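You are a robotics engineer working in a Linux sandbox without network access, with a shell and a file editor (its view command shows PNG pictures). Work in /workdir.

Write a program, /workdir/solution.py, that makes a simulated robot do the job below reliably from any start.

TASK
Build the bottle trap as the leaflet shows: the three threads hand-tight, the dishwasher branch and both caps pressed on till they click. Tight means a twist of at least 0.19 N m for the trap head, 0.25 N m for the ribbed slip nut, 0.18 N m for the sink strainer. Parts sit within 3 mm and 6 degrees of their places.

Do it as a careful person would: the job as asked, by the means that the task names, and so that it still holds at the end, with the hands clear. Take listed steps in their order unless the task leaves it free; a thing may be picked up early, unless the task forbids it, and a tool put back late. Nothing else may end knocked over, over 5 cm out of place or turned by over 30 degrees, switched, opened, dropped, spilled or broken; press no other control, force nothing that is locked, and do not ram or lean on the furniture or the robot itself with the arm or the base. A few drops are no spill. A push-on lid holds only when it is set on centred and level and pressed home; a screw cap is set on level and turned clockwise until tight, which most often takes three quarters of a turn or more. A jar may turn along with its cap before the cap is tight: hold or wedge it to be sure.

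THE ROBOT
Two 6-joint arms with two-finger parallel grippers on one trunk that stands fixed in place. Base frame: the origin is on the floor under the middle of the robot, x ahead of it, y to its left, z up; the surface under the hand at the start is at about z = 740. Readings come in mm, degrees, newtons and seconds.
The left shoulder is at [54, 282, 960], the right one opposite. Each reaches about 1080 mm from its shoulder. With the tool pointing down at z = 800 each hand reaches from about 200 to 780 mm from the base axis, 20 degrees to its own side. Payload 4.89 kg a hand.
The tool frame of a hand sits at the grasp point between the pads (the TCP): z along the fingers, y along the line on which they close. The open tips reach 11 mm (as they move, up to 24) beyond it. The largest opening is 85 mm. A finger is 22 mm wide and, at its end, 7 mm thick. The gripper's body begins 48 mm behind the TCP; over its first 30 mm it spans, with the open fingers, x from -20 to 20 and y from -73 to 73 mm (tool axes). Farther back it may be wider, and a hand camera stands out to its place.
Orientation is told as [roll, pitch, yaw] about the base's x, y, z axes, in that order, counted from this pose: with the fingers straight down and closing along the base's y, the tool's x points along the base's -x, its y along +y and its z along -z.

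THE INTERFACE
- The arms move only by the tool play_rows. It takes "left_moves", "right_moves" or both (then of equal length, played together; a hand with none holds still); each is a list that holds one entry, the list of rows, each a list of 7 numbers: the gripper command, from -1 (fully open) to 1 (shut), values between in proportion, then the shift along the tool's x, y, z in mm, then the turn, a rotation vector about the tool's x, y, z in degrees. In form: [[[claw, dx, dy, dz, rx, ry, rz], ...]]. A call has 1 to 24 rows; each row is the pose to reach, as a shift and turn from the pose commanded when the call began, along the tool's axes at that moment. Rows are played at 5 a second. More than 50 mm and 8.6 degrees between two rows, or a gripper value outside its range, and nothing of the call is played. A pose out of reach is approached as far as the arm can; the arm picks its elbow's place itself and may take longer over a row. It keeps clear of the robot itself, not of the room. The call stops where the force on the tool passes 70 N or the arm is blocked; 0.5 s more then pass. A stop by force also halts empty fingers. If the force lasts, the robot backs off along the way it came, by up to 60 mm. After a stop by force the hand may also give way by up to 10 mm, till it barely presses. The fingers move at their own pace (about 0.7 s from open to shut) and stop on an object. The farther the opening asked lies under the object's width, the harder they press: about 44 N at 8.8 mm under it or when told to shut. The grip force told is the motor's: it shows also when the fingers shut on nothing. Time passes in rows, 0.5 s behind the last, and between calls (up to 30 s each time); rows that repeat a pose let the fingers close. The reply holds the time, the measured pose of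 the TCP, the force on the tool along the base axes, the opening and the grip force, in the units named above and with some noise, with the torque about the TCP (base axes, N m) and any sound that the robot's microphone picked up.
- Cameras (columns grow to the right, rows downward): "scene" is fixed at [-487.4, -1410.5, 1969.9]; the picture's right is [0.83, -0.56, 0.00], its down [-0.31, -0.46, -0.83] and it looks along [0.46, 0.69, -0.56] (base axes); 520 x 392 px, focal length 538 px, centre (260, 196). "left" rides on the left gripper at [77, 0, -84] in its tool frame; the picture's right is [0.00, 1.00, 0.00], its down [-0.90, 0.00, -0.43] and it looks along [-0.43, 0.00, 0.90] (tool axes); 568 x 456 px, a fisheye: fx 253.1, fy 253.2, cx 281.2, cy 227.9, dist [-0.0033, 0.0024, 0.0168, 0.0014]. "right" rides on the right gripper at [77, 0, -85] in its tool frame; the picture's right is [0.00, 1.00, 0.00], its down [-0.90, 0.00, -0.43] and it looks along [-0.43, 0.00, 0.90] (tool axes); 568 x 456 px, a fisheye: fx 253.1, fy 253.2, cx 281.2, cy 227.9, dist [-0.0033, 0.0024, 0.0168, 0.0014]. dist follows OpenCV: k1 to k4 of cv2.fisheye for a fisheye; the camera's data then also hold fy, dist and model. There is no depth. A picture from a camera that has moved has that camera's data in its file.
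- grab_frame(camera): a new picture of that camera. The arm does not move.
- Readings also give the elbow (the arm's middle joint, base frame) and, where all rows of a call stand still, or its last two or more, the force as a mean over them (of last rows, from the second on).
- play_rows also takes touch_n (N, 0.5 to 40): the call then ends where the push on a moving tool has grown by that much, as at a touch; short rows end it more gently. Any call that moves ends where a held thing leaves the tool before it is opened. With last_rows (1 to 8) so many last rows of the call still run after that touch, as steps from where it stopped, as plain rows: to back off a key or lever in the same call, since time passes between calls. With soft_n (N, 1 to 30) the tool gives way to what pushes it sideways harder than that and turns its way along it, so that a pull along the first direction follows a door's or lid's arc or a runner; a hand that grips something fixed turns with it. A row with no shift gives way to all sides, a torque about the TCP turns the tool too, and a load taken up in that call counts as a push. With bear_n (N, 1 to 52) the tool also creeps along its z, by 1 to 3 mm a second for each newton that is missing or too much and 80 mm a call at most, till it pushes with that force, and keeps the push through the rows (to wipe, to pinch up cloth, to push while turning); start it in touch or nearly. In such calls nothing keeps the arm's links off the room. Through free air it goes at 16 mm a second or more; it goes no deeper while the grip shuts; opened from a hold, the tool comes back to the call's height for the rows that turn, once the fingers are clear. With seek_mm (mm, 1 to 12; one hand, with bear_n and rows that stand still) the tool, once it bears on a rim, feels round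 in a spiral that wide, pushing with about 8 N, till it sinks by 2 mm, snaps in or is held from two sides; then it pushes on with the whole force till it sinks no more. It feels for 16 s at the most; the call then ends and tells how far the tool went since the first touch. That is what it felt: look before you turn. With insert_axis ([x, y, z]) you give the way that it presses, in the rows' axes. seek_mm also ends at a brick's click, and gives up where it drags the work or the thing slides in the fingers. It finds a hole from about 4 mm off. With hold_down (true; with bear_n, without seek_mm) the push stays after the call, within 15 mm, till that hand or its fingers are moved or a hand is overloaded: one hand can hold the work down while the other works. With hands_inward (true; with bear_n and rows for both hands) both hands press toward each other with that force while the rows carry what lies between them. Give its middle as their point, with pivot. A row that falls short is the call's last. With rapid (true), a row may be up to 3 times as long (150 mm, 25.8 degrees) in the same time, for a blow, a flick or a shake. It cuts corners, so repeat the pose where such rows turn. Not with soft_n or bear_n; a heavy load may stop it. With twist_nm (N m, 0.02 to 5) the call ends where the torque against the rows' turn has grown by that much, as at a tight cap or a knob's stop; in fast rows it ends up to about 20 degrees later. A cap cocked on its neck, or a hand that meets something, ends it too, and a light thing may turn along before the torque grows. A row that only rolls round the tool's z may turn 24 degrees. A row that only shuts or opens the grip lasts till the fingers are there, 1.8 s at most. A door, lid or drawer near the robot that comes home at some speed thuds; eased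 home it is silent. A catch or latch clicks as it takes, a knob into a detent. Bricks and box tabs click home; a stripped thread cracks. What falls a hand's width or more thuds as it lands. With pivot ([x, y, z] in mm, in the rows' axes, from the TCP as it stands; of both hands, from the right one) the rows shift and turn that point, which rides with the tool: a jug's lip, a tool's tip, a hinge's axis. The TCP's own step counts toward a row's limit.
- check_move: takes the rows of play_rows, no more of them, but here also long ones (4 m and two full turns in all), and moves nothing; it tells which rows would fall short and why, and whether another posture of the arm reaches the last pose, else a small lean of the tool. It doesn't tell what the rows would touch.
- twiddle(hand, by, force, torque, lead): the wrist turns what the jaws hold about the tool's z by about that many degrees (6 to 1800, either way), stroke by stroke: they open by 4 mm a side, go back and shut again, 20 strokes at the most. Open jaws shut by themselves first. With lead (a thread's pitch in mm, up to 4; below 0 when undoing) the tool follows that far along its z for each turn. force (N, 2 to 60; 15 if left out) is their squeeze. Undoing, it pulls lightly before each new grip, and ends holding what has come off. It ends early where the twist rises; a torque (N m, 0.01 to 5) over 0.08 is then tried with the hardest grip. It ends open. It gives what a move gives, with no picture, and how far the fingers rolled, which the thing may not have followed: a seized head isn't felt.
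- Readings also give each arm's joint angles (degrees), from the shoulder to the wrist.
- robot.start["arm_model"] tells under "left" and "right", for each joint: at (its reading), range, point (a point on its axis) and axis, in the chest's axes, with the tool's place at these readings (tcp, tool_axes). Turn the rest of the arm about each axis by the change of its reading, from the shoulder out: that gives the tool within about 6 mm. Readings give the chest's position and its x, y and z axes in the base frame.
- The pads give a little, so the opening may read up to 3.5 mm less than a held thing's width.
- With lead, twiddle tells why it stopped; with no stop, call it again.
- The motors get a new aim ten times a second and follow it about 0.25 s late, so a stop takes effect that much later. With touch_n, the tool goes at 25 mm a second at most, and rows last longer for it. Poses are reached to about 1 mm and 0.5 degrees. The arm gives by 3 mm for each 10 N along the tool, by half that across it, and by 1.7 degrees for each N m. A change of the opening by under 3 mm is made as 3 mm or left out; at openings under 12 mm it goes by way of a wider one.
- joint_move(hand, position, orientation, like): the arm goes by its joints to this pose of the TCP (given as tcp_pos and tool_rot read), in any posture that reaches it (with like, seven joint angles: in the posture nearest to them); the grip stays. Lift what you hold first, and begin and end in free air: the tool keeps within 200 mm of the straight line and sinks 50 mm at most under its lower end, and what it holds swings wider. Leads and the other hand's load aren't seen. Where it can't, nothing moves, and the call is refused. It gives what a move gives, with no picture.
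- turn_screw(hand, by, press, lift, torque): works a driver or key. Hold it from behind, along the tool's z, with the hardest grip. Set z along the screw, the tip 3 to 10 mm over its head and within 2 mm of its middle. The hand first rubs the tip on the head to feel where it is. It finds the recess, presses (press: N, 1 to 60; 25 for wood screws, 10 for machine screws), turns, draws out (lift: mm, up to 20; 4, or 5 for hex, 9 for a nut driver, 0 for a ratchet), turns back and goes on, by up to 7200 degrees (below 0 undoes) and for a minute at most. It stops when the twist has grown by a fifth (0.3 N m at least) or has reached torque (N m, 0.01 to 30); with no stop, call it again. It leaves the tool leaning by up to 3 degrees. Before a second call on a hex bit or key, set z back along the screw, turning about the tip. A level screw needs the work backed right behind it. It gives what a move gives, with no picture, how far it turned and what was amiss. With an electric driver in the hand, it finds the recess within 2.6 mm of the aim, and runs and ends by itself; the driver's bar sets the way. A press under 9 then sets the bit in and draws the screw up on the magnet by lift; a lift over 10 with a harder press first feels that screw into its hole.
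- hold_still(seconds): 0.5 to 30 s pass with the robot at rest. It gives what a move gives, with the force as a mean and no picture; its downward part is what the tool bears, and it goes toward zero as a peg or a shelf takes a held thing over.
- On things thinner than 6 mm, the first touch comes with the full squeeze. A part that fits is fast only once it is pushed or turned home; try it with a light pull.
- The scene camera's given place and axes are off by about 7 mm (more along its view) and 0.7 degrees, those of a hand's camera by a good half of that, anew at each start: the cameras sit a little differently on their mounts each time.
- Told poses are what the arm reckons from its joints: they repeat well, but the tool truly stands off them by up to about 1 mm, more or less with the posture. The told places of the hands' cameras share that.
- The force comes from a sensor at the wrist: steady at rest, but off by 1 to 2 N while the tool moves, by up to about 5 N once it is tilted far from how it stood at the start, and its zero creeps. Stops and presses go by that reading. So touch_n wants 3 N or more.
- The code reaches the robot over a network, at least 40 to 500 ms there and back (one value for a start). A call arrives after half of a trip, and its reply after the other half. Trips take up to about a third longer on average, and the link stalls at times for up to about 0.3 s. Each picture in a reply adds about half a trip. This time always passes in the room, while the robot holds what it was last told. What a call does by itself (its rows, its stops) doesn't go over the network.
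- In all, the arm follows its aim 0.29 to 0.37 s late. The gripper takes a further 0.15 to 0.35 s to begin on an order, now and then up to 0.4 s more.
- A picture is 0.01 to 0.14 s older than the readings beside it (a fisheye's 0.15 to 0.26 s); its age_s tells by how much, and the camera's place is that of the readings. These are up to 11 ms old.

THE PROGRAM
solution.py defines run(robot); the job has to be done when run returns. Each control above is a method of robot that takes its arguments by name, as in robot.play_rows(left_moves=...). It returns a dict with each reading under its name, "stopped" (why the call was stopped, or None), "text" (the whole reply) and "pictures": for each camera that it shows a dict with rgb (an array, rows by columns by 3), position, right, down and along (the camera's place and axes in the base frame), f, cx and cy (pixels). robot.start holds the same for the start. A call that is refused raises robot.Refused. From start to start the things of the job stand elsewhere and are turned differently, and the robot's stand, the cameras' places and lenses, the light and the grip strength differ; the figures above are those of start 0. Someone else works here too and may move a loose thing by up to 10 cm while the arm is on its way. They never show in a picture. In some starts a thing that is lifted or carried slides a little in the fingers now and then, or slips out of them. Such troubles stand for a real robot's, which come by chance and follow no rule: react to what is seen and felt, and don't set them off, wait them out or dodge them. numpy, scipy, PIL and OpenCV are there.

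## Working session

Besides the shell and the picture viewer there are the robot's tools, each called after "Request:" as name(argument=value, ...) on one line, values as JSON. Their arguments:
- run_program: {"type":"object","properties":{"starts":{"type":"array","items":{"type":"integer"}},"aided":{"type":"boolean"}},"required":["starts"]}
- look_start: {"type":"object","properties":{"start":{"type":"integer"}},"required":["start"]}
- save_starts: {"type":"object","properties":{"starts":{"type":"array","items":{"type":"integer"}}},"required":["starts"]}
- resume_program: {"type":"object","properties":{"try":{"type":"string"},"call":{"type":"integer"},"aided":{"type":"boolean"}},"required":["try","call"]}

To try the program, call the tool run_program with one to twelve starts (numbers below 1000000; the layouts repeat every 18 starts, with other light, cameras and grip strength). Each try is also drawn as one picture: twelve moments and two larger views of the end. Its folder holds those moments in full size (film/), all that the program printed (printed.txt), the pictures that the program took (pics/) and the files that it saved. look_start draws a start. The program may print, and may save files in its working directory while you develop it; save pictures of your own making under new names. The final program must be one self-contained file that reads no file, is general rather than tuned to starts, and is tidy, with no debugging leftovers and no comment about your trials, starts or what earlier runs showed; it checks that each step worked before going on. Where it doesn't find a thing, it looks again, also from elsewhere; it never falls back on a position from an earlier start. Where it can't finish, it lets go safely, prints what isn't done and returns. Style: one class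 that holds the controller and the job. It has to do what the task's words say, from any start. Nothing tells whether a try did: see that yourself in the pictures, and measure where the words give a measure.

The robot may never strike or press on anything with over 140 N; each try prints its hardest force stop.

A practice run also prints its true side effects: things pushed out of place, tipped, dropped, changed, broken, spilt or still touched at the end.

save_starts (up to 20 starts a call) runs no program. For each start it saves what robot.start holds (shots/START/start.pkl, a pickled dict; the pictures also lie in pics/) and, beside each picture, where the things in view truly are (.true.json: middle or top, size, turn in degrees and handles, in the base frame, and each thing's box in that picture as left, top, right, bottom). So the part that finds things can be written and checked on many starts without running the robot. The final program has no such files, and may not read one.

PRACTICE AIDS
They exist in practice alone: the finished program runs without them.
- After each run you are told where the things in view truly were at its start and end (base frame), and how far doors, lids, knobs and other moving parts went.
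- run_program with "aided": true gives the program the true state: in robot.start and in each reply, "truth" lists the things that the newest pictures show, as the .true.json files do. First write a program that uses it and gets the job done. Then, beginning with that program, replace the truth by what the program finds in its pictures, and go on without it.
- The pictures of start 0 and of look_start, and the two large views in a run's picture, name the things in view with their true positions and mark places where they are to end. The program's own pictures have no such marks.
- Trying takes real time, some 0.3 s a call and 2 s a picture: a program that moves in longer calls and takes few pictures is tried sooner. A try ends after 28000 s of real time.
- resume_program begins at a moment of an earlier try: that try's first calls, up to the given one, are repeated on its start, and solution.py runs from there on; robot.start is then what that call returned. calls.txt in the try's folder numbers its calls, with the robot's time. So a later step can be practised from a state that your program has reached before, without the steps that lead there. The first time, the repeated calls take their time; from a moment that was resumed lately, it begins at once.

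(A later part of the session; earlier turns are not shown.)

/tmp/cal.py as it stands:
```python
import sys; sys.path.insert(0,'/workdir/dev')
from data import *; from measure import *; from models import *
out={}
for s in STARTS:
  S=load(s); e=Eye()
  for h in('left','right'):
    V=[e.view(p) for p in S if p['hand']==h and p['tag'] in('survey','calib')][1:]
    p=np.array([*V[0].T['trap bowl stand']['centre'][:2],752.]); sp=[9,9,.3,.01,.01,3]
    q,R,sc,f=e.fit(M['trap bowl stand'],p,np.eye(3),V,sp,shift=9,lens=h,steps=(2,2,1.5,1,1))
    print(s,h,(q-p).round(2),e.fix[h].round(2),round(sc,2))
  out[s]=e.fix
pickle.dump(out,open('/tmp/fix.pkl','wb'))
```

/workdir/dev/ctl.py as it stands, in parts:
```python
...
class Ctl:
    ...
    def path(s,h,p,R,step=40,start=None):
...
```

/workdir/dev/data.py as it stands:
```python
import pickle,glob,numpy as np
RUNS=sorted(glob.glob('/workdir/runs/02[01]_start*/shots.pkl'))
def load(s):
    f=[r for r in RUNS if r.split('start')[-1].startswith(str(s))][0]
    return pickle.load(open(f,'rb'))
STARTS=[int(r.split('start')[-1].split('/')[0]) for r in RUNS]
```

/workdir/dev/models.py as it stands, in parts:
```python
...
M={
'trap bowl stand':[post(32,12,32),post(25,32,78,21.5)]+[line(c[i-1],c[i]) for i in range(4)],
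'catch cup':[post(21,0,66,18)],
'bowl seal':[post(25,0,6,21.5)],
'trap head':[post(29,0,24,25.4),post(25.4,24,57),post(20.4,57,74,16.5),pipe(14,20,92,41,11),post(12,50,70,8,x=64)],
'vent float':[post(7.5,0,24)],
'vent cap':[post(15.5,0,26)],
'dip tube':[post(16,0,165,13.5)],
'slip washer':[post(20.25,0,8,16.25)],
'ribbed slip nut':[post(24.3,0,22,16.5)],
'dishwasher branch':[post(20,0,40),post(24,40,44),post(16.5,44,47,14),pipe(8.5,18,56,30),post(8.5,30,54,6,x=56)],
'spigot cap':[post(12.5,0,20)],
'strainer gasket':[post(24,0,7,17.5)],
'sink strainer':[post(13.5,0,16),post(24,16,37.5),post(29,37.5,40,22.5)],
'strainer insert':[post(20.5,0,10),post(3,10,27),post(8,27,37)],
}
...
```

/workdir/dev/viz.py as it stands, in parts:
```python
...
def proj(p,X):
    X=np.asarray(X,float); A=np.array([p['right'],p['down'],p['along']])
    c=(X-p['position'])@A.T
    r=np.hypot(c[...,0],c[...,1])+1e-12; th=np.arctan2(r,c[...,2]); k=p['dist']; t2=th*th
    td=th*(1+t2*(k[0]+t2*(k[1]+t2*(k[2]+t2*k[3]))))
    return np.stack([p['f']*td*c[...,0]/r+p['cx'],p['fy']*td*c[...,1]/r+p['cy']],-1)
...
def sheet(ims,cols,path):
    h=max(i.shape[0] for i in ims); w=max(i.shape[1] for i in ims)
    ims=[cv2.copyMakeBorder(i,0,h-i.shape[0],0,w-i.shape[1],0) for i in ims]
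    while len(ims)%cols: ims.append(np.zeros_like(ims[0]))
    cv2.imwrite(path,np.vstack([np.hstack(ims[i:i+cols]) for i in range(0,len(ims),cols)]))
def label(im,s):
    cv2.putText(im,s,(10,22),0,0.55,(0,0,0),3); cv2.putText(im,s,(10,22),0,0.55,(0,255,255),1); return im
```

```bash
cd /workdir; cat > dev/eye.py <<'E'
import numpy as np, cv2
from types import SimpleNamespace as Record
from scipy.spatial.transform import Rotation
from scipy.ndimage import maximum_filter
UP=np.array([0,0,1.]); TABLE,BOARD=740.,752.
def unit(v): return v/(np.linalg.norm(v,axis=-1,keepdims=True)+1e-12)
def turn(axis,deg=1): return Rotation.from_rotvec(np.asarray(axis,float)*deg,degrees=True).as_matrix()
def heading(d): return np.array([np.cos(np.radians(d)),np.sin(np.radians(d)),0])
def post(r,z0,z1,bore=0,x=0,y=0): return [x,y,z0,x,y,z1,r,bore]
def pipe(r,x0,x1,z,bore=0): return [x0,0,z,x1,0,z,r,bore]
def placed(rods,p,R): return np.c_[rods[:,:3]@R.T+p,rods[:,3:6]@R.T+p,rods[:,6:]]
def tip(gap): return np.sqrt(57.15**2-(gap/2-5)**2)-32.3
def tilt(R): return np.degrees(np.arccos(np.clip(R[2,2],-1,1)))
PLATE=[(-55,-70,12),(55,-70,12),(55,70,12),(-55,70,12)]
PALE=[(-9,9),(-.27,.1),(.07,.55)]
COL=dict(pale=PALE,grey=[(-1.5,.1),(-.27,.1),(.05,.55)],dark=[(-9,-.1),(-.27,.15),(.03,.55)],green=[(-9,9),(-9,-.22),(-9,.25)],black=[(-9,-.75),(-.2,.3),(-.35,9)],
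  yellow=[(-9,9),(-9,.25),(-9,-.4)],red=[(-9,9),(.35,9),(-.55,9)],blue=[(-9,9),(-9,9),(.45,9)],slate=[(-9,9),(-.6,.1),(.12,9)])
LYING=[(90,0)]
PARTS={
'trap bowl stand':('slate',[post(32,12,32),post(25,32,78,21.5)]+[[*PLATE[i-1],*PLATE[i],0,0] for i in range(4)],[]),
'catch cup':('green',[post(20.8,0,66,17.6)],LYING),
'bowl seal':('black',[post(24.9,0,6.2,21.4)],[]),
'trap head':('pale',[post(29,0,24,25.4),post(25.4,24,58),post(20.4,58,74,16.4),pipe(14,20,92,41,11),post(11.7,50,70,8.3,x=64)],[(96,90),(96,-90)]),
'vent float':('yellow',[post(7.4,0,22.7),post(6.2,22.7,24)],LYING),
'vent cap':('grey',[post(15.4,0,24.5,12.6),post(14,24.5,26)],LYING),
'dip tube':('pale',[post(16,0,165,13)],LYING),
'slip washer':('red',[post(20.2,0,8,16.3)],[]),
'ribbed slip nut':('pale',[post(24.3,0,22,16.3)],LYING),
'dishwasher branch':('pale',[post(20,0,40.5),post(23.9,40.5,44.3),post(16.5,44.3,47.3,14),pipe(8.5,18,56,30),post(8.5,30,54,5.8,x=56)],[(86,100),(86,-100)]),
'spigot cap':('dark',[post(12.4,0,19,9.3),post(11.5,19,20)],LYING),
'strainer gasket':('blue',[post(23.9,0,7,17.6)],[]),
'sink strainer':('pale',[post(13.5,0,16),post(24,16,19,10.5),post(24,19,38,22.8),post(28.9,38,40,22.8)],[(180,0),(77,0)]),
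'strainer insert':('pale',[post(20.4,0,13.5,19),post(3,2,27),post(8,27,36.5)],[(115,0)]),
}
def rims(rods,n=16,radius=6):
    axis=unit(rods[:,3:6]-rods[:,:3]); u=unit(np.cross(axis,[.31,.53,.79])); w=np.linspace(0,2*np.pi,n,endpoint=False)[:,None,None]
    ring=(rods[:,radius,None]*(np.cos(w)*u+np.sin(w)*np.cross(axis,u))).swapaxes(0,1)
    return np.concatenate([rods[:,None,:3]+ring,rods[:,None,3:6]+ring],1)
def blocked(points,eye,rods):
    a,axis=rods[:,:3],rods[:,3:6]-rods[:,:3]; length=np.linalg.norm(axis,axis=1); axis=unit(axis)
    o=points[:,None]-a; d=unit(eye-points)[:,None]
    oz,dz=(o*axis).sum(2),(d*axis).sum(2)+1e-9
    A=1-dz**2+1e-9; B=(o*d).sum(2)-oz*dz; C=(o*o).sum(2)-oz**2
    root=np.sqrt(np.maximum(B*B-A*(C-np.maximum(rods[:,6]-0.15,0)**2),0)); t0,t1=(0.05-oz)/dz,(length-0.05-oz)/dz
    enter,leave=np.maximum(np.maximum((-B-root)/A,np.minimum(t0,t1)),0.1),np.minimum((-B+root)/A,np.maximum(t0,t1))
    widest=np.maximum(*(A*t*t+2*B*t+C for t in(enter,leave)))
    return ((enter<leave)&(widest>(rods[:,7]+.15)**2)).any(1)
def outline(rods,eye):
    P,T,K=[],[],[]
    for i,rod in enumerate(rods):
        a,b,r,bore=rod[:3],rod[3:6],rod[6],rod[7]; axis=unit(b-a)
        side=unit(np.cross(axis,eye-a)+1e-9); front=np.cross(side,axis)
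        near=(eye-a)@axis>(b-a)@axis/2
        for j,(c,rad) in enumerate(((a,r),(b,r),(a,bore*(not near)),(b,bore*near))):
            if rad:
                w=np.linspace(0,2*np.pi,int(16+2*rad),endpoint=False)[:,None]
                P.append(c+rad*(np.cos(w)*front+np.sin(w)*side)); T.append(np.cos(w)*side-np.sin(w)*front); K+= [i*5+j]*len(w)
        k=r/max((eye-a)@front,1e-6); n=int(np.linalg.norm(b-a)/3)
        if k<1 and n:
            for s in((-1,1) if r else (1,)):
                P.append(a+(b-a)*(np.arange(n)[:,None]+.5)/n+r*(k*front+s*np.sqrt(1-k*k)*side)); T.append(np.tile(axis,(n,1))); K+=[i*5+4]*n
    return np.vstack(P),np.vstack(T),np.array(K)
def finger_boxes(gap):
    h,t=gap/2,tip(gap); out=[]
    for s in(-1,1):
        out.append([[x,s*y,z] for x in(-11,11) for y,z in((h,t),(h+7,t),(h,t-38),(h+14,t-38))])
        out.append([[x,s*y,z] for x in(-20,20) for y,z in((h,t-36),(h+16,t-36),(4,-75),(h/3+58,-62))])
    out.append([[x,y,z] for x in(-38,38) for y in(-45,45) for z in(-70,-90)])
    return np.array(out,float)
def paint(img,shapes,value):
    for pts in shapes: cv2.fillConvexPoly(img,cv2.convexHull((pts*8).round().astype(np.int32)),value,shift=3)
class Eye:
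    def __init__(s):
        s.fix={'left':np.zeros(6),'right':np.zeros(6)}; s.wood={}
        s.parts={n:Record(name=n,colour=np.array(COL[c]),rods=np.array(r,float),rests=[(0,0)]+rest,p=None,R=None) for n,(c,r,rest) in PARTS.items()}
    def camera(s,v,fix=None):
        fix=s.fix[v.hand] if fix is None else fix
        return v.position+fix[:3]@v.axes,turn(fix[3:6])@v.axes
    def project(s,v,X,fix=None):
        eye,axes=s.camera(v,fix); c=(X-eye)@axes.T; r=np.hypot(c[...,0],c[...,1])+1e-9; th=np.minimum(np.arctan2(r,c[...,2]),1.4)
        th=th*np.polyval([*v.dist[::-1],1],th*th)
        return c[...,:2]*(th/r)[...,None]*v.f+v.centre
    def sample(s,v,img,X): return cv2.remap(img,s.project(v,X).astype(np.float32),None,cv2.INTER_LINEAR)
    def view(s,p):
        v=Record(hand=p['hand'],position=np.array(p['position']),axes=np.array([p['right'],p['down'],p['along']]),f=np.array([p['f'],p['fy']]),centre=np.array([p['cx'],p['cy']]),dist=list(p['dist']),tcp=p['tcp'],R=p['R'],tag=p['tag'],T=p['T'],rgb=p['rgb'])
        rgb=cv2.GaussianBlur(p['rgb'].astype(np.float32),(0,0),0.6)+8; H,W=rgb.shape[:2]
        free=np.zeros((H,W),np.uint8); cv2.circle(free,(W//2,H//2),280,1,-1)
        paint(free,s.project(v,finger_boxes(p['gap'])@v.R.T+v.tcp),0)
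        v.free=cv2.erode(free,np.ones((5,5)),borderValue=0)
        if v.hand not in s.wood:
            px=rgb[:H//2,W//4:-W//4].reshape(-1,3); s.wood[v.hand]=np.median(px,0)
        rgb/=s.wood[v.hand]
        v.tones=rgb@np.array([[.33,-1.2,1.5],[.34,-1.2,-1.5],[.33,2.4,0]],np.float32)
        v.hues=np.log(rgb)@np.array([[1/3,1,-.5],[1/3,-1,-.5],[1/3,0,1]],np.float32)
        return v
    def edges(s,v,rods,reach,others=None,shift=0):
        eye=s.camera(v)[0]; X,T,K=outline(rods,eye); uv=s.project(v,X)
        n=unit(s.project(v,X+0.1*T)-uv)[:,::-1]*[1,-1]
        at=np.clip(uv.round().astype(int),0,np.array(v.free.shape[::-1])-1)
        ok=(v.free[at[:,1],at[:,0]]>0)&~blocked(X,eye,rods if others is None else np.vstack([rods,others]))
        X,uv,n,K=X[ok],uv[ok],n[ok],K[ok]
        if len(X)<8: return None
        span=np.ceil(1.5*shift+2.5*reach+1); d=np.arange(-span,span+.1,.5)
        at=(uv[:,None]+d[:,None]*n[:,None]).astype(np.float32)
        g=np.linalg.norm(np.gradient(cv2.remap(v.tones,at,None,cv2.INTER_CUBIC,borderMode=cv2.BORDER_REPLICATE),.5,axis=1),axis=2)
        g=g/(g+0.08); rows=np.arange(len(X)); mid=np.zeros(len(X))
        if shift:
            grid=np.mgrid[-shift:shift+.1,-shift:shift+.1].reshape(2,-1)
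            ridge=g-cv2.blur(g,(13,1))
            mid=n@grid[:,ridge[rows[:,None],np.round(2*(n@grid+span)).astype(int)].sum(0).argmax()]
        peak=(g[:,1:-1]>=g[:,:-2])&(g[:,1:-1]>g[:,2:])
        k=1+(g[:,1:-1]*peak*np.exp(-.5*((d[1:-1]-mid[:,None])/reach)**2)).argmax(1)
        a,b,c=g[rows,k-1],g[rows,k],g[rows,k+1]
        off=d[k]+np.clip(.25*(a-c)/(a-2*b+c-1e-9),-.25,.25)
        w=np.clip((b-0.15)/0.4,0,1)*np.exp(-.5*((off-mid)/(1.5*reach))**2)
        return Record(v=v,X=X,n=n,at=((uv*n).sum(1)+off),w=w,off=off,K=K)
    def fit(s,rods,p,R,views,spread,others=None,shift=4,lens=None,steps=(2,1.5,1,1)):
        p0,R0=p,R; x=np.zeros(6+6*bool(lens)); scale=np.r_[spread,[4,4,4,.5,.5,.5]][:len(x)]
        mid=rods[:,:6].reshape(-1,3).mean(0); c0=p0+R0@mid
        if lens: x[6:]=s.fix[lens]
        for i,reach in enumerate(steps):
            found=[m for m in(s.edges(v,placed(rods,p,R),reach,others,shift*(i==0)) for v in views) if m]
            if not found: return p0,R0,0,[]
            for m in found: m.local=(m.X-p)@R-mid
            def miss(x):
                P,Q=c0+x[:3],turn(x[3:6])@R0
                e=np.concatenate([np.sqrt(m.w)*((s.project(m.v,m.local@Q.T+P,x[6:] if lens else None)*m.n).sum(1)-m.at) for m in found])
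                return np.r_[e/(1+(e/(.7*reach))**2)**.25,1.5*x/scale]
            for _ in range(2):
                e=miss(x); J=np.array([(miss(x+1e-3*u)-e)/1e-3 for u in np.eye(len(x))]).T
                x=x-np.linalg.lstsq(J,e,rcond=None)[0]
            R=turn(x[3:6])@R0; p=c0+x[:3]-R@mid
            if lens: s.fix[lens]=x[6:]
        return p,R,np.concatenate([m.w*(abs(m.off)<1) for m in found]).mean(),found
    # ---- coarse
    def level(s,p):
        q=(p-s.origin)@s.square
        return BOARD if abs(q[0]-55)<255 and abs(q[1])<350 else TABLE
    def evidence(s,part,v,known):
        lo,hi=part.colour.T; e=np.clip((np.minimum(v.hues-lo,hi-v.hues)/[.2,.07,.06]).min(2),-1,1).astype(np.float32)
        seen=v.free.copy()
        for rods in known: paint(seen,s.project(v,rims(rods)),0)
        for quad in s.blind:
            X=np.concatenate([np.linspace(a,b,20) for a,b in zip(quad,np.roll(quad,1,0))])
            cv2.fillPoly(seen,[s.project(v,X).round().astype(np.int32)],0)
        return np.dstack([np.where(seen,e,np.minimum(e,0)*v.free),seen]).astype(np.float32)
    def match(s,part,views,maps,centre,turns,reach):
        """best shift for each orientation"""
        mid=part.rods[:,:6].reshape(-1,3).mean(0); shapes=[placed(part.rods,-R@mid,R) for R in turns]
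        rise=-rims(shapes[0])[...,2].min(); centre=np.array([*centre[:2],s.level(centre)+rise+(8 if part.rods[0,5]<10 else 0)])
        size=np.linalg.norm(rims(shapes[0]),axis=2).max(); cell=np.clip(size/16,1,3); n=int(reach/cell); total=0
        pts=[(rims(r)+centre,rims(r,radius=7)+centre) for r in shapes]
        for v,e in zip(views,maps):
            eye=s.camera(v)[0]; flat=lambda X:(eye+(X-eye)*(centre[2]-eye[2])/np.minimum(X[...,2:]-eye[2],-30)-centre)[...,1::-1]/cell
            m=int(max(abs(flat(a)).max() for a,_ in pts)+4); g=np.arange(-m-n,m+n+1)*cell
            img=s.sample(v,e[...,0],centre+np.stack(np.broadcast_arrays(g[:,None],g,0),-1)); out=[]
            for (a,b),rods in zip(pts,shapes):
                body=np.zeros((2*m+1,)*2,np.float32); paint(body,flat(a)+m,1); band=cv2.dilate(body,np.ones((5,5)))-body
                if len(rods)==1 and rods[0,7] and rods[0,5]>rods[0,2]+1: paint(body,flat(b[:,16:])+m,0)
                out.append(cv2.matchTemplate(img,body/body.sum()-band/band.sum(),cv2.TM_CCORR)/2)
            total=total+np.array(out)/len(views)
        i,j,k=np.unravel_index(total.argmax(),total.shape)
        return total.max(),centre+[(j-n)*cell,(k-n)*cell,0],turns[i]
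    def guesses(s,part,views,known,keep=3):
        maps=[s.evidence(part,v,known) for v in views]
        grid=np.stack(np.broadcast_arrays(np.arange(-230,170,4.)[:,None],np.arange(-580,520,4.),0),-1)@s.square.T+s.origin
        heat=0
        for z in (12,35,150)[:2+(part.rods[0,5]>100)]:
            e=sum(s.sample(v,m,grid+z*UP)*m_w for v,m,m_w in zip(views,maps,[np.exp(-((grid-v.position)[...,:2]**2).sum(2,keepdims=True)/300**2) for v in views]))
            heat=np.maximum(heat,cv2.GaussianBlur(np.maximum(e[...,0]/(e[...,1]+.3),0),(0,0),min(part.rods[:,6].max()/8,3)))
        seeds=sorted(zip(*np.nonzero((heat==maximum_filter(heat,13))&(heat>.08))),key=lambda k:-heat[k])[:12]
        mid=part.rods[:,:6].reshape(-1,3).mean(0); out=[]; branched=abs(part.rods[:,3]).max()>0
        for k in seeds:
            near=sorted(range(len(views)),key=lambda i:np.linalg.norm((views[i].position-grid[k])[:2])+500*(1-s.sample(views[i],maps[i],grid[k][None,None]+20*UP)[0,0,1]))[:3]
            V,E=[views[i] for i in near],[maps[i] for i in near]
            for lean,roll in part.rests:
                rest=turn([0,1,0],lean)@turn(UP,roll); yaws=range(0,180 if lean==90 else 360,20) if branched or lean%180 else [0]
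                out.append((*s.match(part,V,E,grid[k],[turn(UP,y)@rest for y in yaws],15+abs(part.rods[:,:6]).max()/2.5),V,E,len(yaws)>1))
        best=[]
        for _,c,R,V,E,spin in sorted(out,key=lambda o:-o[0])[:2*keep]:
            for fan in(6,2): score,c,R=s.match(part,V,E,c,[turn(UP,y*fan)@R for y in(range(-2,3) if spin else [0])],12)
            if not any(np.linalg.norm(c-o[1]-o[2]@mid)<8 and abs(tilt(R)-tilt(o[2]))<5 and (not branched or np.trace(R.T@o[2])>2.8) for o in best): best.append((score,c-R@mid,R,V))
        return sorted(best,key=lambda o:-o[0])[:keep]
def draw(e,v,rods,p,R,half=70,n=420,at=None):
    c=e.project(v,np.array(at if at is not None else placed(rods,p,R)[:,:6].reshape(-1,3).mean(0)))
    k=n/(2*half); M=np.array([[k,0,n/2-k*c[0]],[0,k,n/2-k*c[1]]])
    im=cv2.warpAffine(v.rgb[...,::-1],M,(n,n),flags=cv2.INTER_CUBIC).copy()
    m=e.edges(v,placed(rods,p,R),1)
    if m:
        for q,w,o in zip(e.project(v,m.X),m.w,m.off):
            q=(q*k+M[:,2]); cv2.circle(im,(int(round(q[0])),int(round(q[1]))),1,(0,255,0) if w>.4 and abs(o)<1 else (0,0,255),-1)
    return im
E
cat > /tmp/d.py <<'E'
import sys,time; sys.path.insert(0,'/workdir/dev')
from viz import sheet,label; from data import *; from eye import *
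F=pickle.load(open('/tmp/fix.pkl','rb')); ims=[]
for s in [int(a) for a in sys.argv[1:]] or STARTS:
  S=load(s); e=Eye(); e.fix=F[s]; t0=time.time()
  for h in('left','right'): e.view([p for p in S if p['tag']=='calib' and p['hand']==h][0])
  V=[e.view(p) for p in S if p['tag'] in('survey','calib')]; T=V[-1].T
  o=e.origin=np.array([*T['trap bowl stand']['centre'][:2],752.]); e.square=np.eye(3)
  e.blind=[o+np.array(q,float) for q in([(105,-213,0),(105,213,0),(302,213,267),(302,-213,267)],[(-215,-900,-12),(-215,900,-12),(-700,900,-12),(-700,-900,-12)],[(-57,-72,12),(57,-72,12),(57,72,12),(-57,72,12)])]
  known=[placed(e.parts['trap bowl stand'].rods[:2],o,np.eye(3))]
  for n,part in list(e.parts.items())[1:]:
    out=[]
    for sc,p,R,W in e.guesses(part,V,known):
        a=.01 if tilt(R)<1 else 8
        q,Q,sup,_=e.fit(part.rods,p,R,W,[9,9,3,a,a,8],shift=3)
        c=(rims(placed(part.rods,q,Q)).reshape(-1,3)-q)@Q; c=q+Q@(c.max(0)+c.min(0))/2
        d=np.linalg.norm(c-T[n]['centre'])
        out.append((sc+sup,f"[{sc:.2f} {sup:.2f} d={d:.0f} t{tilt(Q):.0f}]",d,q,Q,W))
    out.sort(key=lambda o:-o[0]); bad=not out or out[0][2]>4 or abs(abs(tilt(out[0][4])-90)-abs(T[n]['tilt']-90))>8
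    if bad or len(sys.argv)>1 or out[0][0]<1.2: print(s,n[-12:],'t',T[n]['tilt'],*[o[1] for o in out],'BAD' if bad else '')
    if bad and out: ims.append(label(draw(e,out[0][5][0],part.rods,out[0][3],out[0][4],70,280),f'{s} {n}'))
  print(s,'time',round(time.time()-t0,1))
if ims: sheet(ims[:24],6,'/tmp/a.png')
E
OMP_NUM_THREADS=1 python /tmp/d.py 113 110
```

```text
113 catch cup t 0 [0.65 0.82 d=0 t0] [0.57 0.23 d=13 t100] 
113 bowl seal t 0 [0.71 0.68 d=2 t0] [0.21 0.37 d=224 t0] [0.20 0.34 d=225 t0] 
113 trap head t 113 [0.69 0.51 d=2 t97] [0.52 0.33 d=6 t97] [0.49 0.31 d=4 t99] BAD
113 vent float t 0 [0.77 0.71 d=3 t0] [0.59 0.38 d=10 t87] [0.39 0.50 d=651 t78] 
113 vent cap t 89 [0.69 0.82 d=3 t89] [0.59 0.61 d=4 t0] [0.39 0.58 d=625 t92] 
113 dip tube t 0 [0.35 0.83 d=2 t0] [0.35 0.29 d=762 t88] [0.28 0.27 d=253 t0] 
113 slip washer t 0 [0.70 0.81 d=1 t0] [0.19 0.42 d=668 t0] [0.22 0.31 d=610 t0] 
113 bed slip nut t 0 [0.77 0.88 d=1 t0] [0.58 0.42 d=399 t85] [0.48 0.46 d=319 t89] 
113 asher branch t 0 [0.62 0.71 d=1 t0] [0.44 0.33 d=5 t84] [0.44 0.30 d=5 t84] 
113 spigot cap t 180 [0.44 0.87 d=2 t0] [0.49 0.54 d=1 t92] [0.43 0.40 d=310 t86] 
113 ainer gasket t 0 [0.74 0.86 d=1 t0] 
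113 ink strainer t 0 [0.59 0.68 d=4 t0] [0.52 0.53 d=266 t177] [0.50 0.33 d=122 t0] 
113 ainer insert t 0 [0.57 0.67 d=1 t0] [0.64 0.37 d=623 t118] [0.61 0.31 d=629 t0] 
113 time 15.1
110 catch cup t 0 [0.56 0.91 d=0 t0] [0.50 0.24 d=14 t90] 
110 bowl seal t 0 [0.68 0.70 d=1 t0] [0.15 0.30 d=417 t0] [0.11 0.28 d=516 t0] 
110 trap head t 96 [0.67 0.78 d=2 t96] [0.50 0.31 d=2 t97] [0.45 0.27 d=17 t0] 
110 vent float t 0 [0.75 0.87 d=2 t0] [0.58 0.59 d=7 t90] [0.49 0.63 d=679 t79] 
110 vent cap t 0 [0.76 0.80 d=3 t0] [0.75 0.63 d=3 t88] [0.47 0.64 d=589 t88] 
110 dip tube t 0 [0.33 0.92 d=1 t0] [0.30 0.27 d=232 t91] [0.32 0.14 d=670 t97] 
110 slip washer t 0 [0.73 0.89 d=1 t0] [0.17 0.45 d=664 t0] [0.20 0.34 d=609 t0] 
110 bed slip nut t 0 [0.47 0.87 d=1 t0] [0.49 0.45 d=219 t91] [0.57 0.34 d=559 t93] 
110 asher branch t 0 [0.66 0.84 d=1 t0] [0.54 0.36 d=5 t86] [0.51 0.29 d=14 t84] 
110 spigot cap t 90 [0.45 0.62 d=266 t91] [0.42 0.48 d=337 t92] [0.39 0.46 d=336 t0] BAD
110 ainer gasket t 0 [0.71 0.87 d=1 t0] 
110 ink strainer t 0 [0.65 0.77 d=2 t0] [0.53 0.34 d=82 t0] [0.47 0.24 d=483 t81] 
110 ainer insert t 0 [0.60 0.77 d=2 t0] [0.65 0.31 d=586 t111] [0.64 0.25 d=591 t0] 
110 time 12.1
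```

```bash
cd /workdir; python - <<'E'
import re
s=open('dev/eye.py').read()
s=s.replace("[(96,90),(96,-90)]","[(96,90),(96,-90),(113,95),(113,-95)]")
open('dev/eye.py','w').write(s)
s=open('/tmp/d.py').read()
s=s.replace("for n,part in list(e.parts.items())[1:]:","for n in ['catch cup','bowl seal','vent float','slip washer','strainer gasket','trap head','dishwasher branch','sink strainer','ribbed slip nut','dip tube','strainer insert','vent cap','spigot cap']:\n    part=e.parts[n]")
s=s.replace("    if bad and out:","    if out and out[0][0]>1.1: known.append(placed(part.rods,*out[0][3:5]))\n    if out and n=='trap head': Q=out[0][4]; print('  head tilt %.1f roll %.1f'%(tilt(Q),np.degrees(np.arctan2(Q[2,1],-Q[2,0]))),out[0][1])\n    if bad and out:")
s=s.replace("out[0][2]>4","out[0][2]>6")
open('/tmp/d.py','w').write(s)
E
OMP_NUM_THREADS=1 python /tmp/d.py
```

```text
108 catch cup t 0 [0.45 0.70 d=77 t0] [0.37 0.22 d=75 t93] BAD
  head tilt 96.0 roll 83.0 [0.73 0.85 d=1 t96]
108 time 14.9
109 catch cup t 0 [0.38 0.55 d=60 t0] [0.36 0.18 d=49 t88] BAD
  head tilt 95.5 roll 82.3 [0.70 0.73 d=2 t96]
109 time 16.2
  head tilt 96.1 roll 82.7 [0.67 0.78 d=2 t96]
110 spigot cap t 90 [0.35 0.63 d=2 t0] [0.38 0.60 d=2 t76] BAD
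110 time 12.5
111 bowl seal t 0 [0.58 0.59 d=1 t0] [0.12 0.29 d=517 t0] [0.15 0.24 d=430 t0] 
  head tilt 95.3 roll 82.7 [0.85 0.72 d=1 t95]
111 dip tube t 0 [0.25 0.34 d=144 t90] [0.20 0.25 d=46 t0] [0.19 0.11 d=703 t92] BAD
111 time 15.8
  head tilt 96.8 roll 82.3 [0.72 0.72 d=3 t97]
112 dip tube t 0 [0.20 0.36 d=216 t89] [0.24 0.24 d=48 t0] [0.21 0.25 d=202 t92] BAD
112 time 16.1
  head tilt 113.0 roll 86.8 [0.74 0.78 d=2 t113]
113 dip tube t 0 [0.35 0.83 d=2 t0] [0.21 0.37 d=183 t89] [0.21 0.33 d=61 t0] 
113 time 14.3
  head tilt 93.9 roll 75.9 [0.69 0.73 d=1 t94]
114 time 13.9
115 bowl seal t 0 [0.56 0.54 d=1 t0] [0.14 0.34 d=212 t0] [0.14 0.32 d=622 t0] 
  head tilt 0.0 roll -4.4 [0.69 0.69 d=1 t0]
115 dip tube t 0 [0.27 0.34 d=733 t96] [0.19 0.33 d=14 t0] [0.19 0.18 d=41 t0] BAD
115 spigot cap t 90 [0.41 0.51 d=1 t0] [0.45 0.44 d=4 t85] [0.18 0.25 d=98 t87] BAD
115 time 13.6
  head tilt 94.8 roll 82.9 [0.83 0.65 d=3 t95]
116 dip tube t 0 [0.20 0.44 d=321 t89] [0.24 0.35 d=656 t88] [0.20 0.26 d=710 t0] BAD
116 time 16.4
  head tilt 96.9 roll 82.7 [0.88 0.77 d=1 t97]
117 time 15.9
  head tilt 96.5 roll 80.9 [0.89 0.76 d=2 t96]
119 dip tube t 0 [0.19 0.41 d=261 t87] [0.19 0.22 d=806 t94] [0.19 0.12 d=780 t89] BAD
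119 time 16.1
  head tilt 0.0 roll -33.3 [0.70 0.82 d=1 t0]
121 dip tube t 0 [0.18 0.54 d=333 t90] [0.23 0.29 d=91 t0] [0.20 0.30 d=568 t89] BAD
121 ainer insert t 0 [0.50 0.67 d=3 t0] [0.57 0.26 d=476 t116] [0.58 0.25 d=490 t0] 
121 spigot cap t 0 BAD
121 time 14.7
```

```bash
cd /workdir; python - <<'E'
s=open('dev/eye.py').read()
s=s.replace("[(96,90),(96,-90),(113,95),(113,-95)]","[(96,83),(96,-83),(113,87),(113,-87)]")
s=s.replace("        return v\n    def edges","""        wood=cv2.medianBlur(np.clip(v.hues[...,2]*400+128,68,140).astype(np.uint8),61)/np.float32(400)-.32
        v.hues[...,2]+=.25*np.clip(-v.hues[...,0]-.6,0,.8)-wood
        return v
    def edges""")
s=s.replace("PALE=[(-9,9),(-.27,.1),(.07,.55)]","PALE=[(-9,9),(-.27,.12),(.055,.6)]").replace("grey=[(-1.5,.1),(-.27,.1),(.05,.55)],dark=[(-9,-.1),(-.27,.15),(.03,.55)]","grey=[(-9,.15),(-.27,.12),(.06,.6)],dark=[(-9,0),(-.27,.17),(.06,.7)]").replace("black=[(-9,-.75),(-.2,.3),(-.35,9)]","black=[(-9,-.65),(-.2,.3),(-.2,9)]").replace("green=[(-9,9),(-9,-.22),(-9,.25)]","green=[(-9,9),(-9,-.22),(-9,.4)]").replace("(-9,-.4)]","(-9,-.35)]")
open('dev/eye.py','w').write(s)
E
OMP_NUM_THREADS=1 python /tmp/d.py | grep -v "head tilt"
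```

```text
108 catch cup t 0 [0.45 0.70 d=77 t0] [0.37 0.22 d=75 t93] BAD
108 time 17.0
109 catch cup t 0 [0.38 0.55 d=60 t0] [0.36 0.18 d=49 t88] BAD
109 time 17.2
110 time 13.9
111 bowl seal t 0 [0.59 0.59 d=1 t0] [0.12 0.28 d=516 t0] [0.15 0.24 d=427 t0] 
111 dip tube t 0 [0.25 0.34 d=144 t90] [0.22 0.28 d=45 t0] [0.23 0.15 d=772 t93] BAD
111 vent cap t 0 [0.48 0.67 d=1 t0] [0.49 0.46 d=723 t88] [0.45 0.49 d=722 t0] 
111 time 17.1
112 dip tube t 0 [0.23 0.44 d=988 t90] [0.24 0.24 d=47 t0] [0.23 0.14 d=679 t93] BAD
112 time 16.4
113 dip tube t 0 [0.33 0.85 d=1 t0] [0.22 0.35 d=183 t89] [0.25 0.26 d=814 t83] 
113 vent cap t 89 [0.40 0.47 d=11 t83] [0.37 0.45 d=797 t92] [0.35 0.37 d=789 t0] BAD
113 time 16.3
114 time 17.4
115 bowl seal t 0 [0.56 0.54 d=1 t0] [0.15 0.34 d=212 t0] [0.16 0.32 d=622 t0] 
115 dip tube t 0 [0.28 0.26 d=743 t91] [0.23 0.26 d=792 t91] [0.22 0.22 d=256 t92] BAD
115 vent cap t 180 [0.37 0.47 d=6 t88] [0.40 0.41 d=790 t85] [0.35 0.30 d=786 t0] BAD
115 spigot cap t 90 [0.50 0.64 d=2 t93] [0.49 0.52 d=1 t0] [0.31 0.52 d=808 t95] 
115 time 15.7
116 dip tube t 0 [0.21 0.42 d=322 t88] [0.22 0.31 d=70 t0] [0.23 0.14 d=671 t92] BAD
116 time 18.3
117 time 17.4
119 dip tube t 0 [0.23 0.25 d=226 t86] [0.21 0.17 d=799 t88] [0.22 0.12 d=781 t95] BAD
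119 vent cap t 90 [0.34 0.47 d=14 t0] [0.42 0.38 d=16 t85] [0.34 0.38 d=763 t88] BAD
119 time 17.8
121 dip tube t 0 [0.23 0.44 d=919 t90] [0.23 0.30 d=586 t92] [0.20 0.29 d=94 t0] BAD
121 spigot cap t 0 [0.18 0.46 d=658 t88] [0.16 0.38 d=655 t0] [0.13 0.35 d=650 t90] BAD
121 time 16.8
```

View /tmp/a.png

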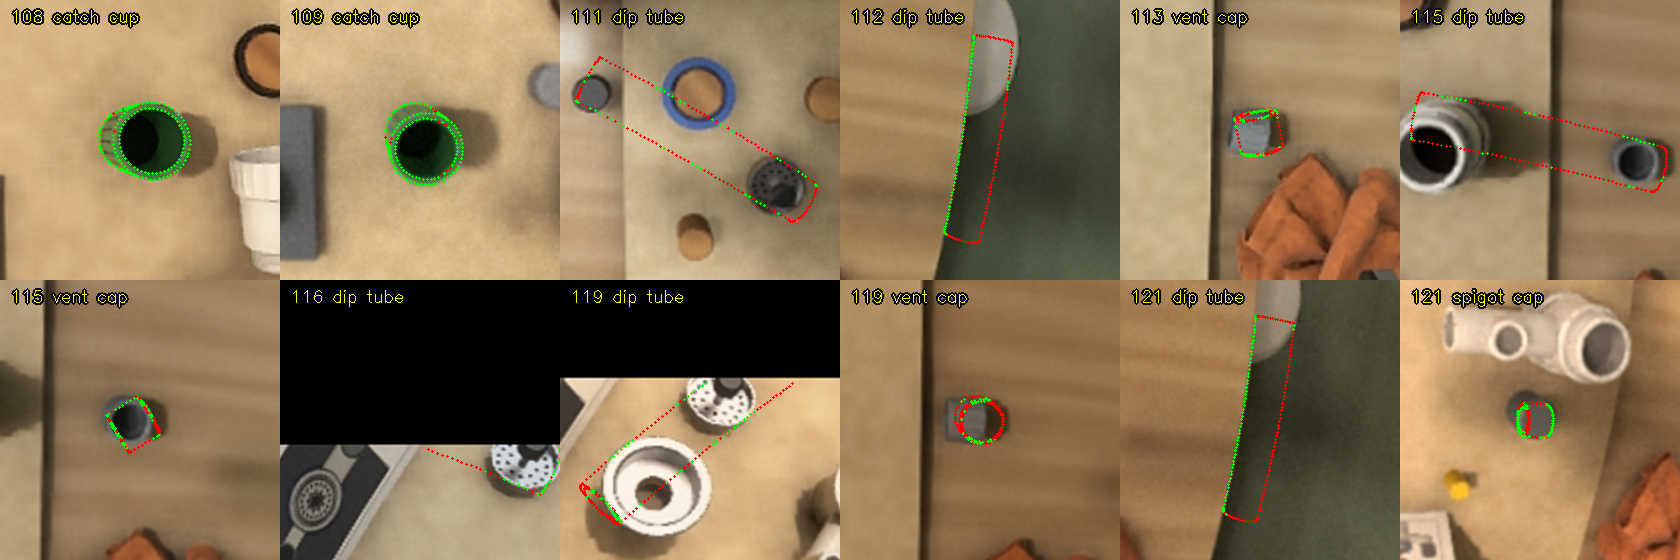

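```bash
cd /workdir; cat > /tmp/v.py <<'E'
import sys,time; sys.path.insert(0,'/workdir/dev')
from viz import sheet,label; from data import *; from eye import *
F=pickle.load(open('/tmp/fix.pkl','rb')); ims=[]
for s in (111,112,115,116,119,121):
  S=load(s); e=Eye(); e.fix=F[s]; t0=time.time()
  for h in('left','right'): e.view([p for p in S if p['tag']=='calib' and p['hand']==h][0])
  V=[e.view(p) for p in S if p['tag'] in('survey','calib')]; T=V[-1].T
  o=e.origin=np.array([*T['trap bowl stand']['centre'][:2],752.]); e.square=np.eye(3); e.blind=[]
  part=e.parts['dip tube']; c=np.array(T['dip tube']['centre']); W=V[5:8]; E=[e.evidence(part,v,[]) for v in W]
  print(s,c-o,[round(float(e.match(part,[v],[m],c,[np.eye(3)],4)[0]),2) for v,m in zip(W,E)])
  for v,m in list(zip(W,E))[:2]:
    im=v.rgb[:260,:380,::-1].copy(); g=cv2.cvtColor((128+127*m[:260,:380,0]).astype(np.uint8),cv2.COLOR_GRAY2BGR); ims+=[label(im,str(s)),g]
sheet(ims,4,'/tmp/a.png')
E
python /tmp/v.py
```

```text
111 [-133. -374.   70.] [0.38, 0.07, 0.03]
112 [ -37. -379.   70.] [0.36, 0.23, 0.04]
115 [ -48. -397.   70.] [0.32, 0.11, 0.01]
116 [-147. -386.   70.] [0.16, 0.01, 0.02]
119 [ -84. -370.   70.] [0.47, 0.07, 0.01]
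121 [-121. -300.   82.] [0.67, 0.19, 0.01]
```

View /tmp/a.png

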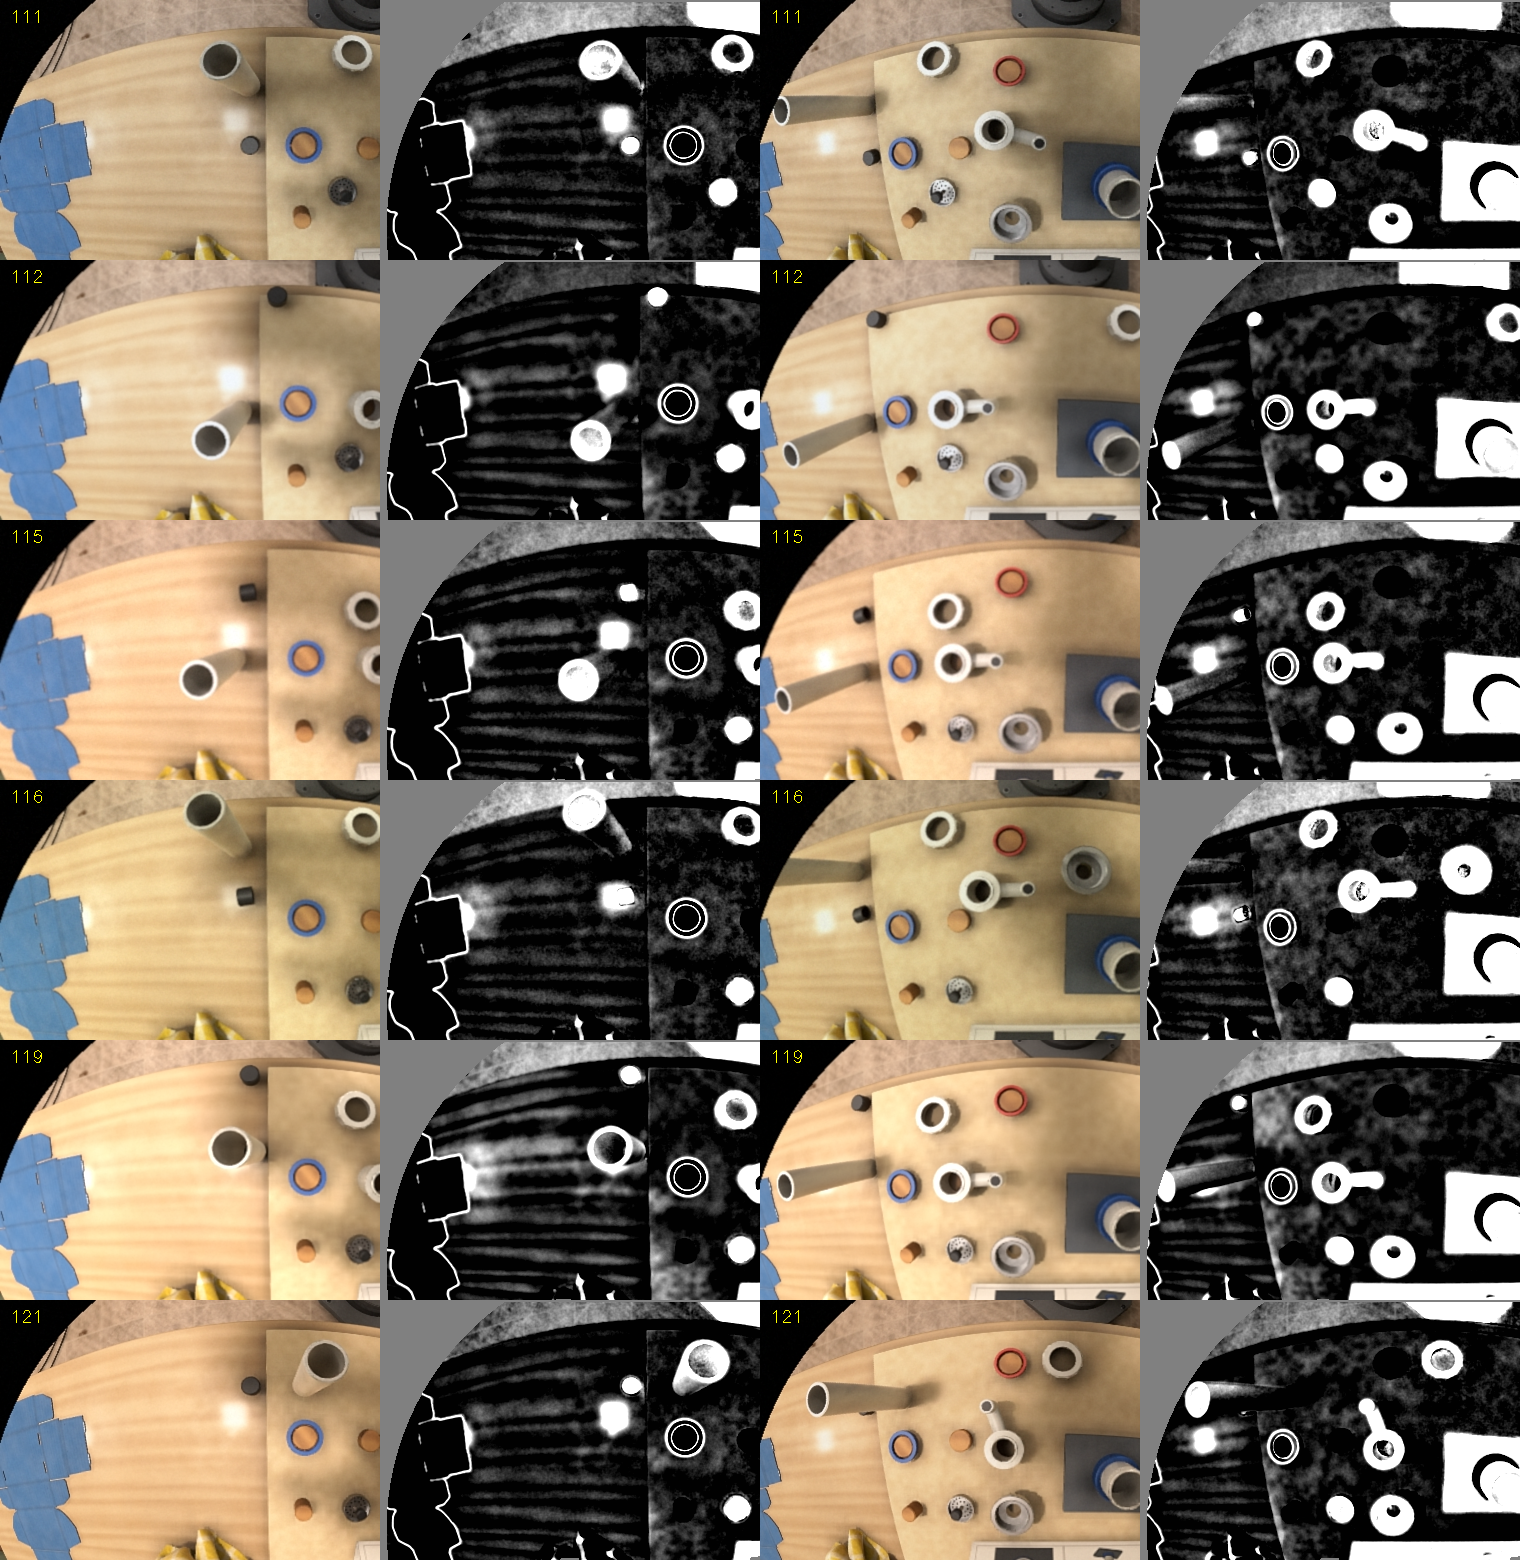

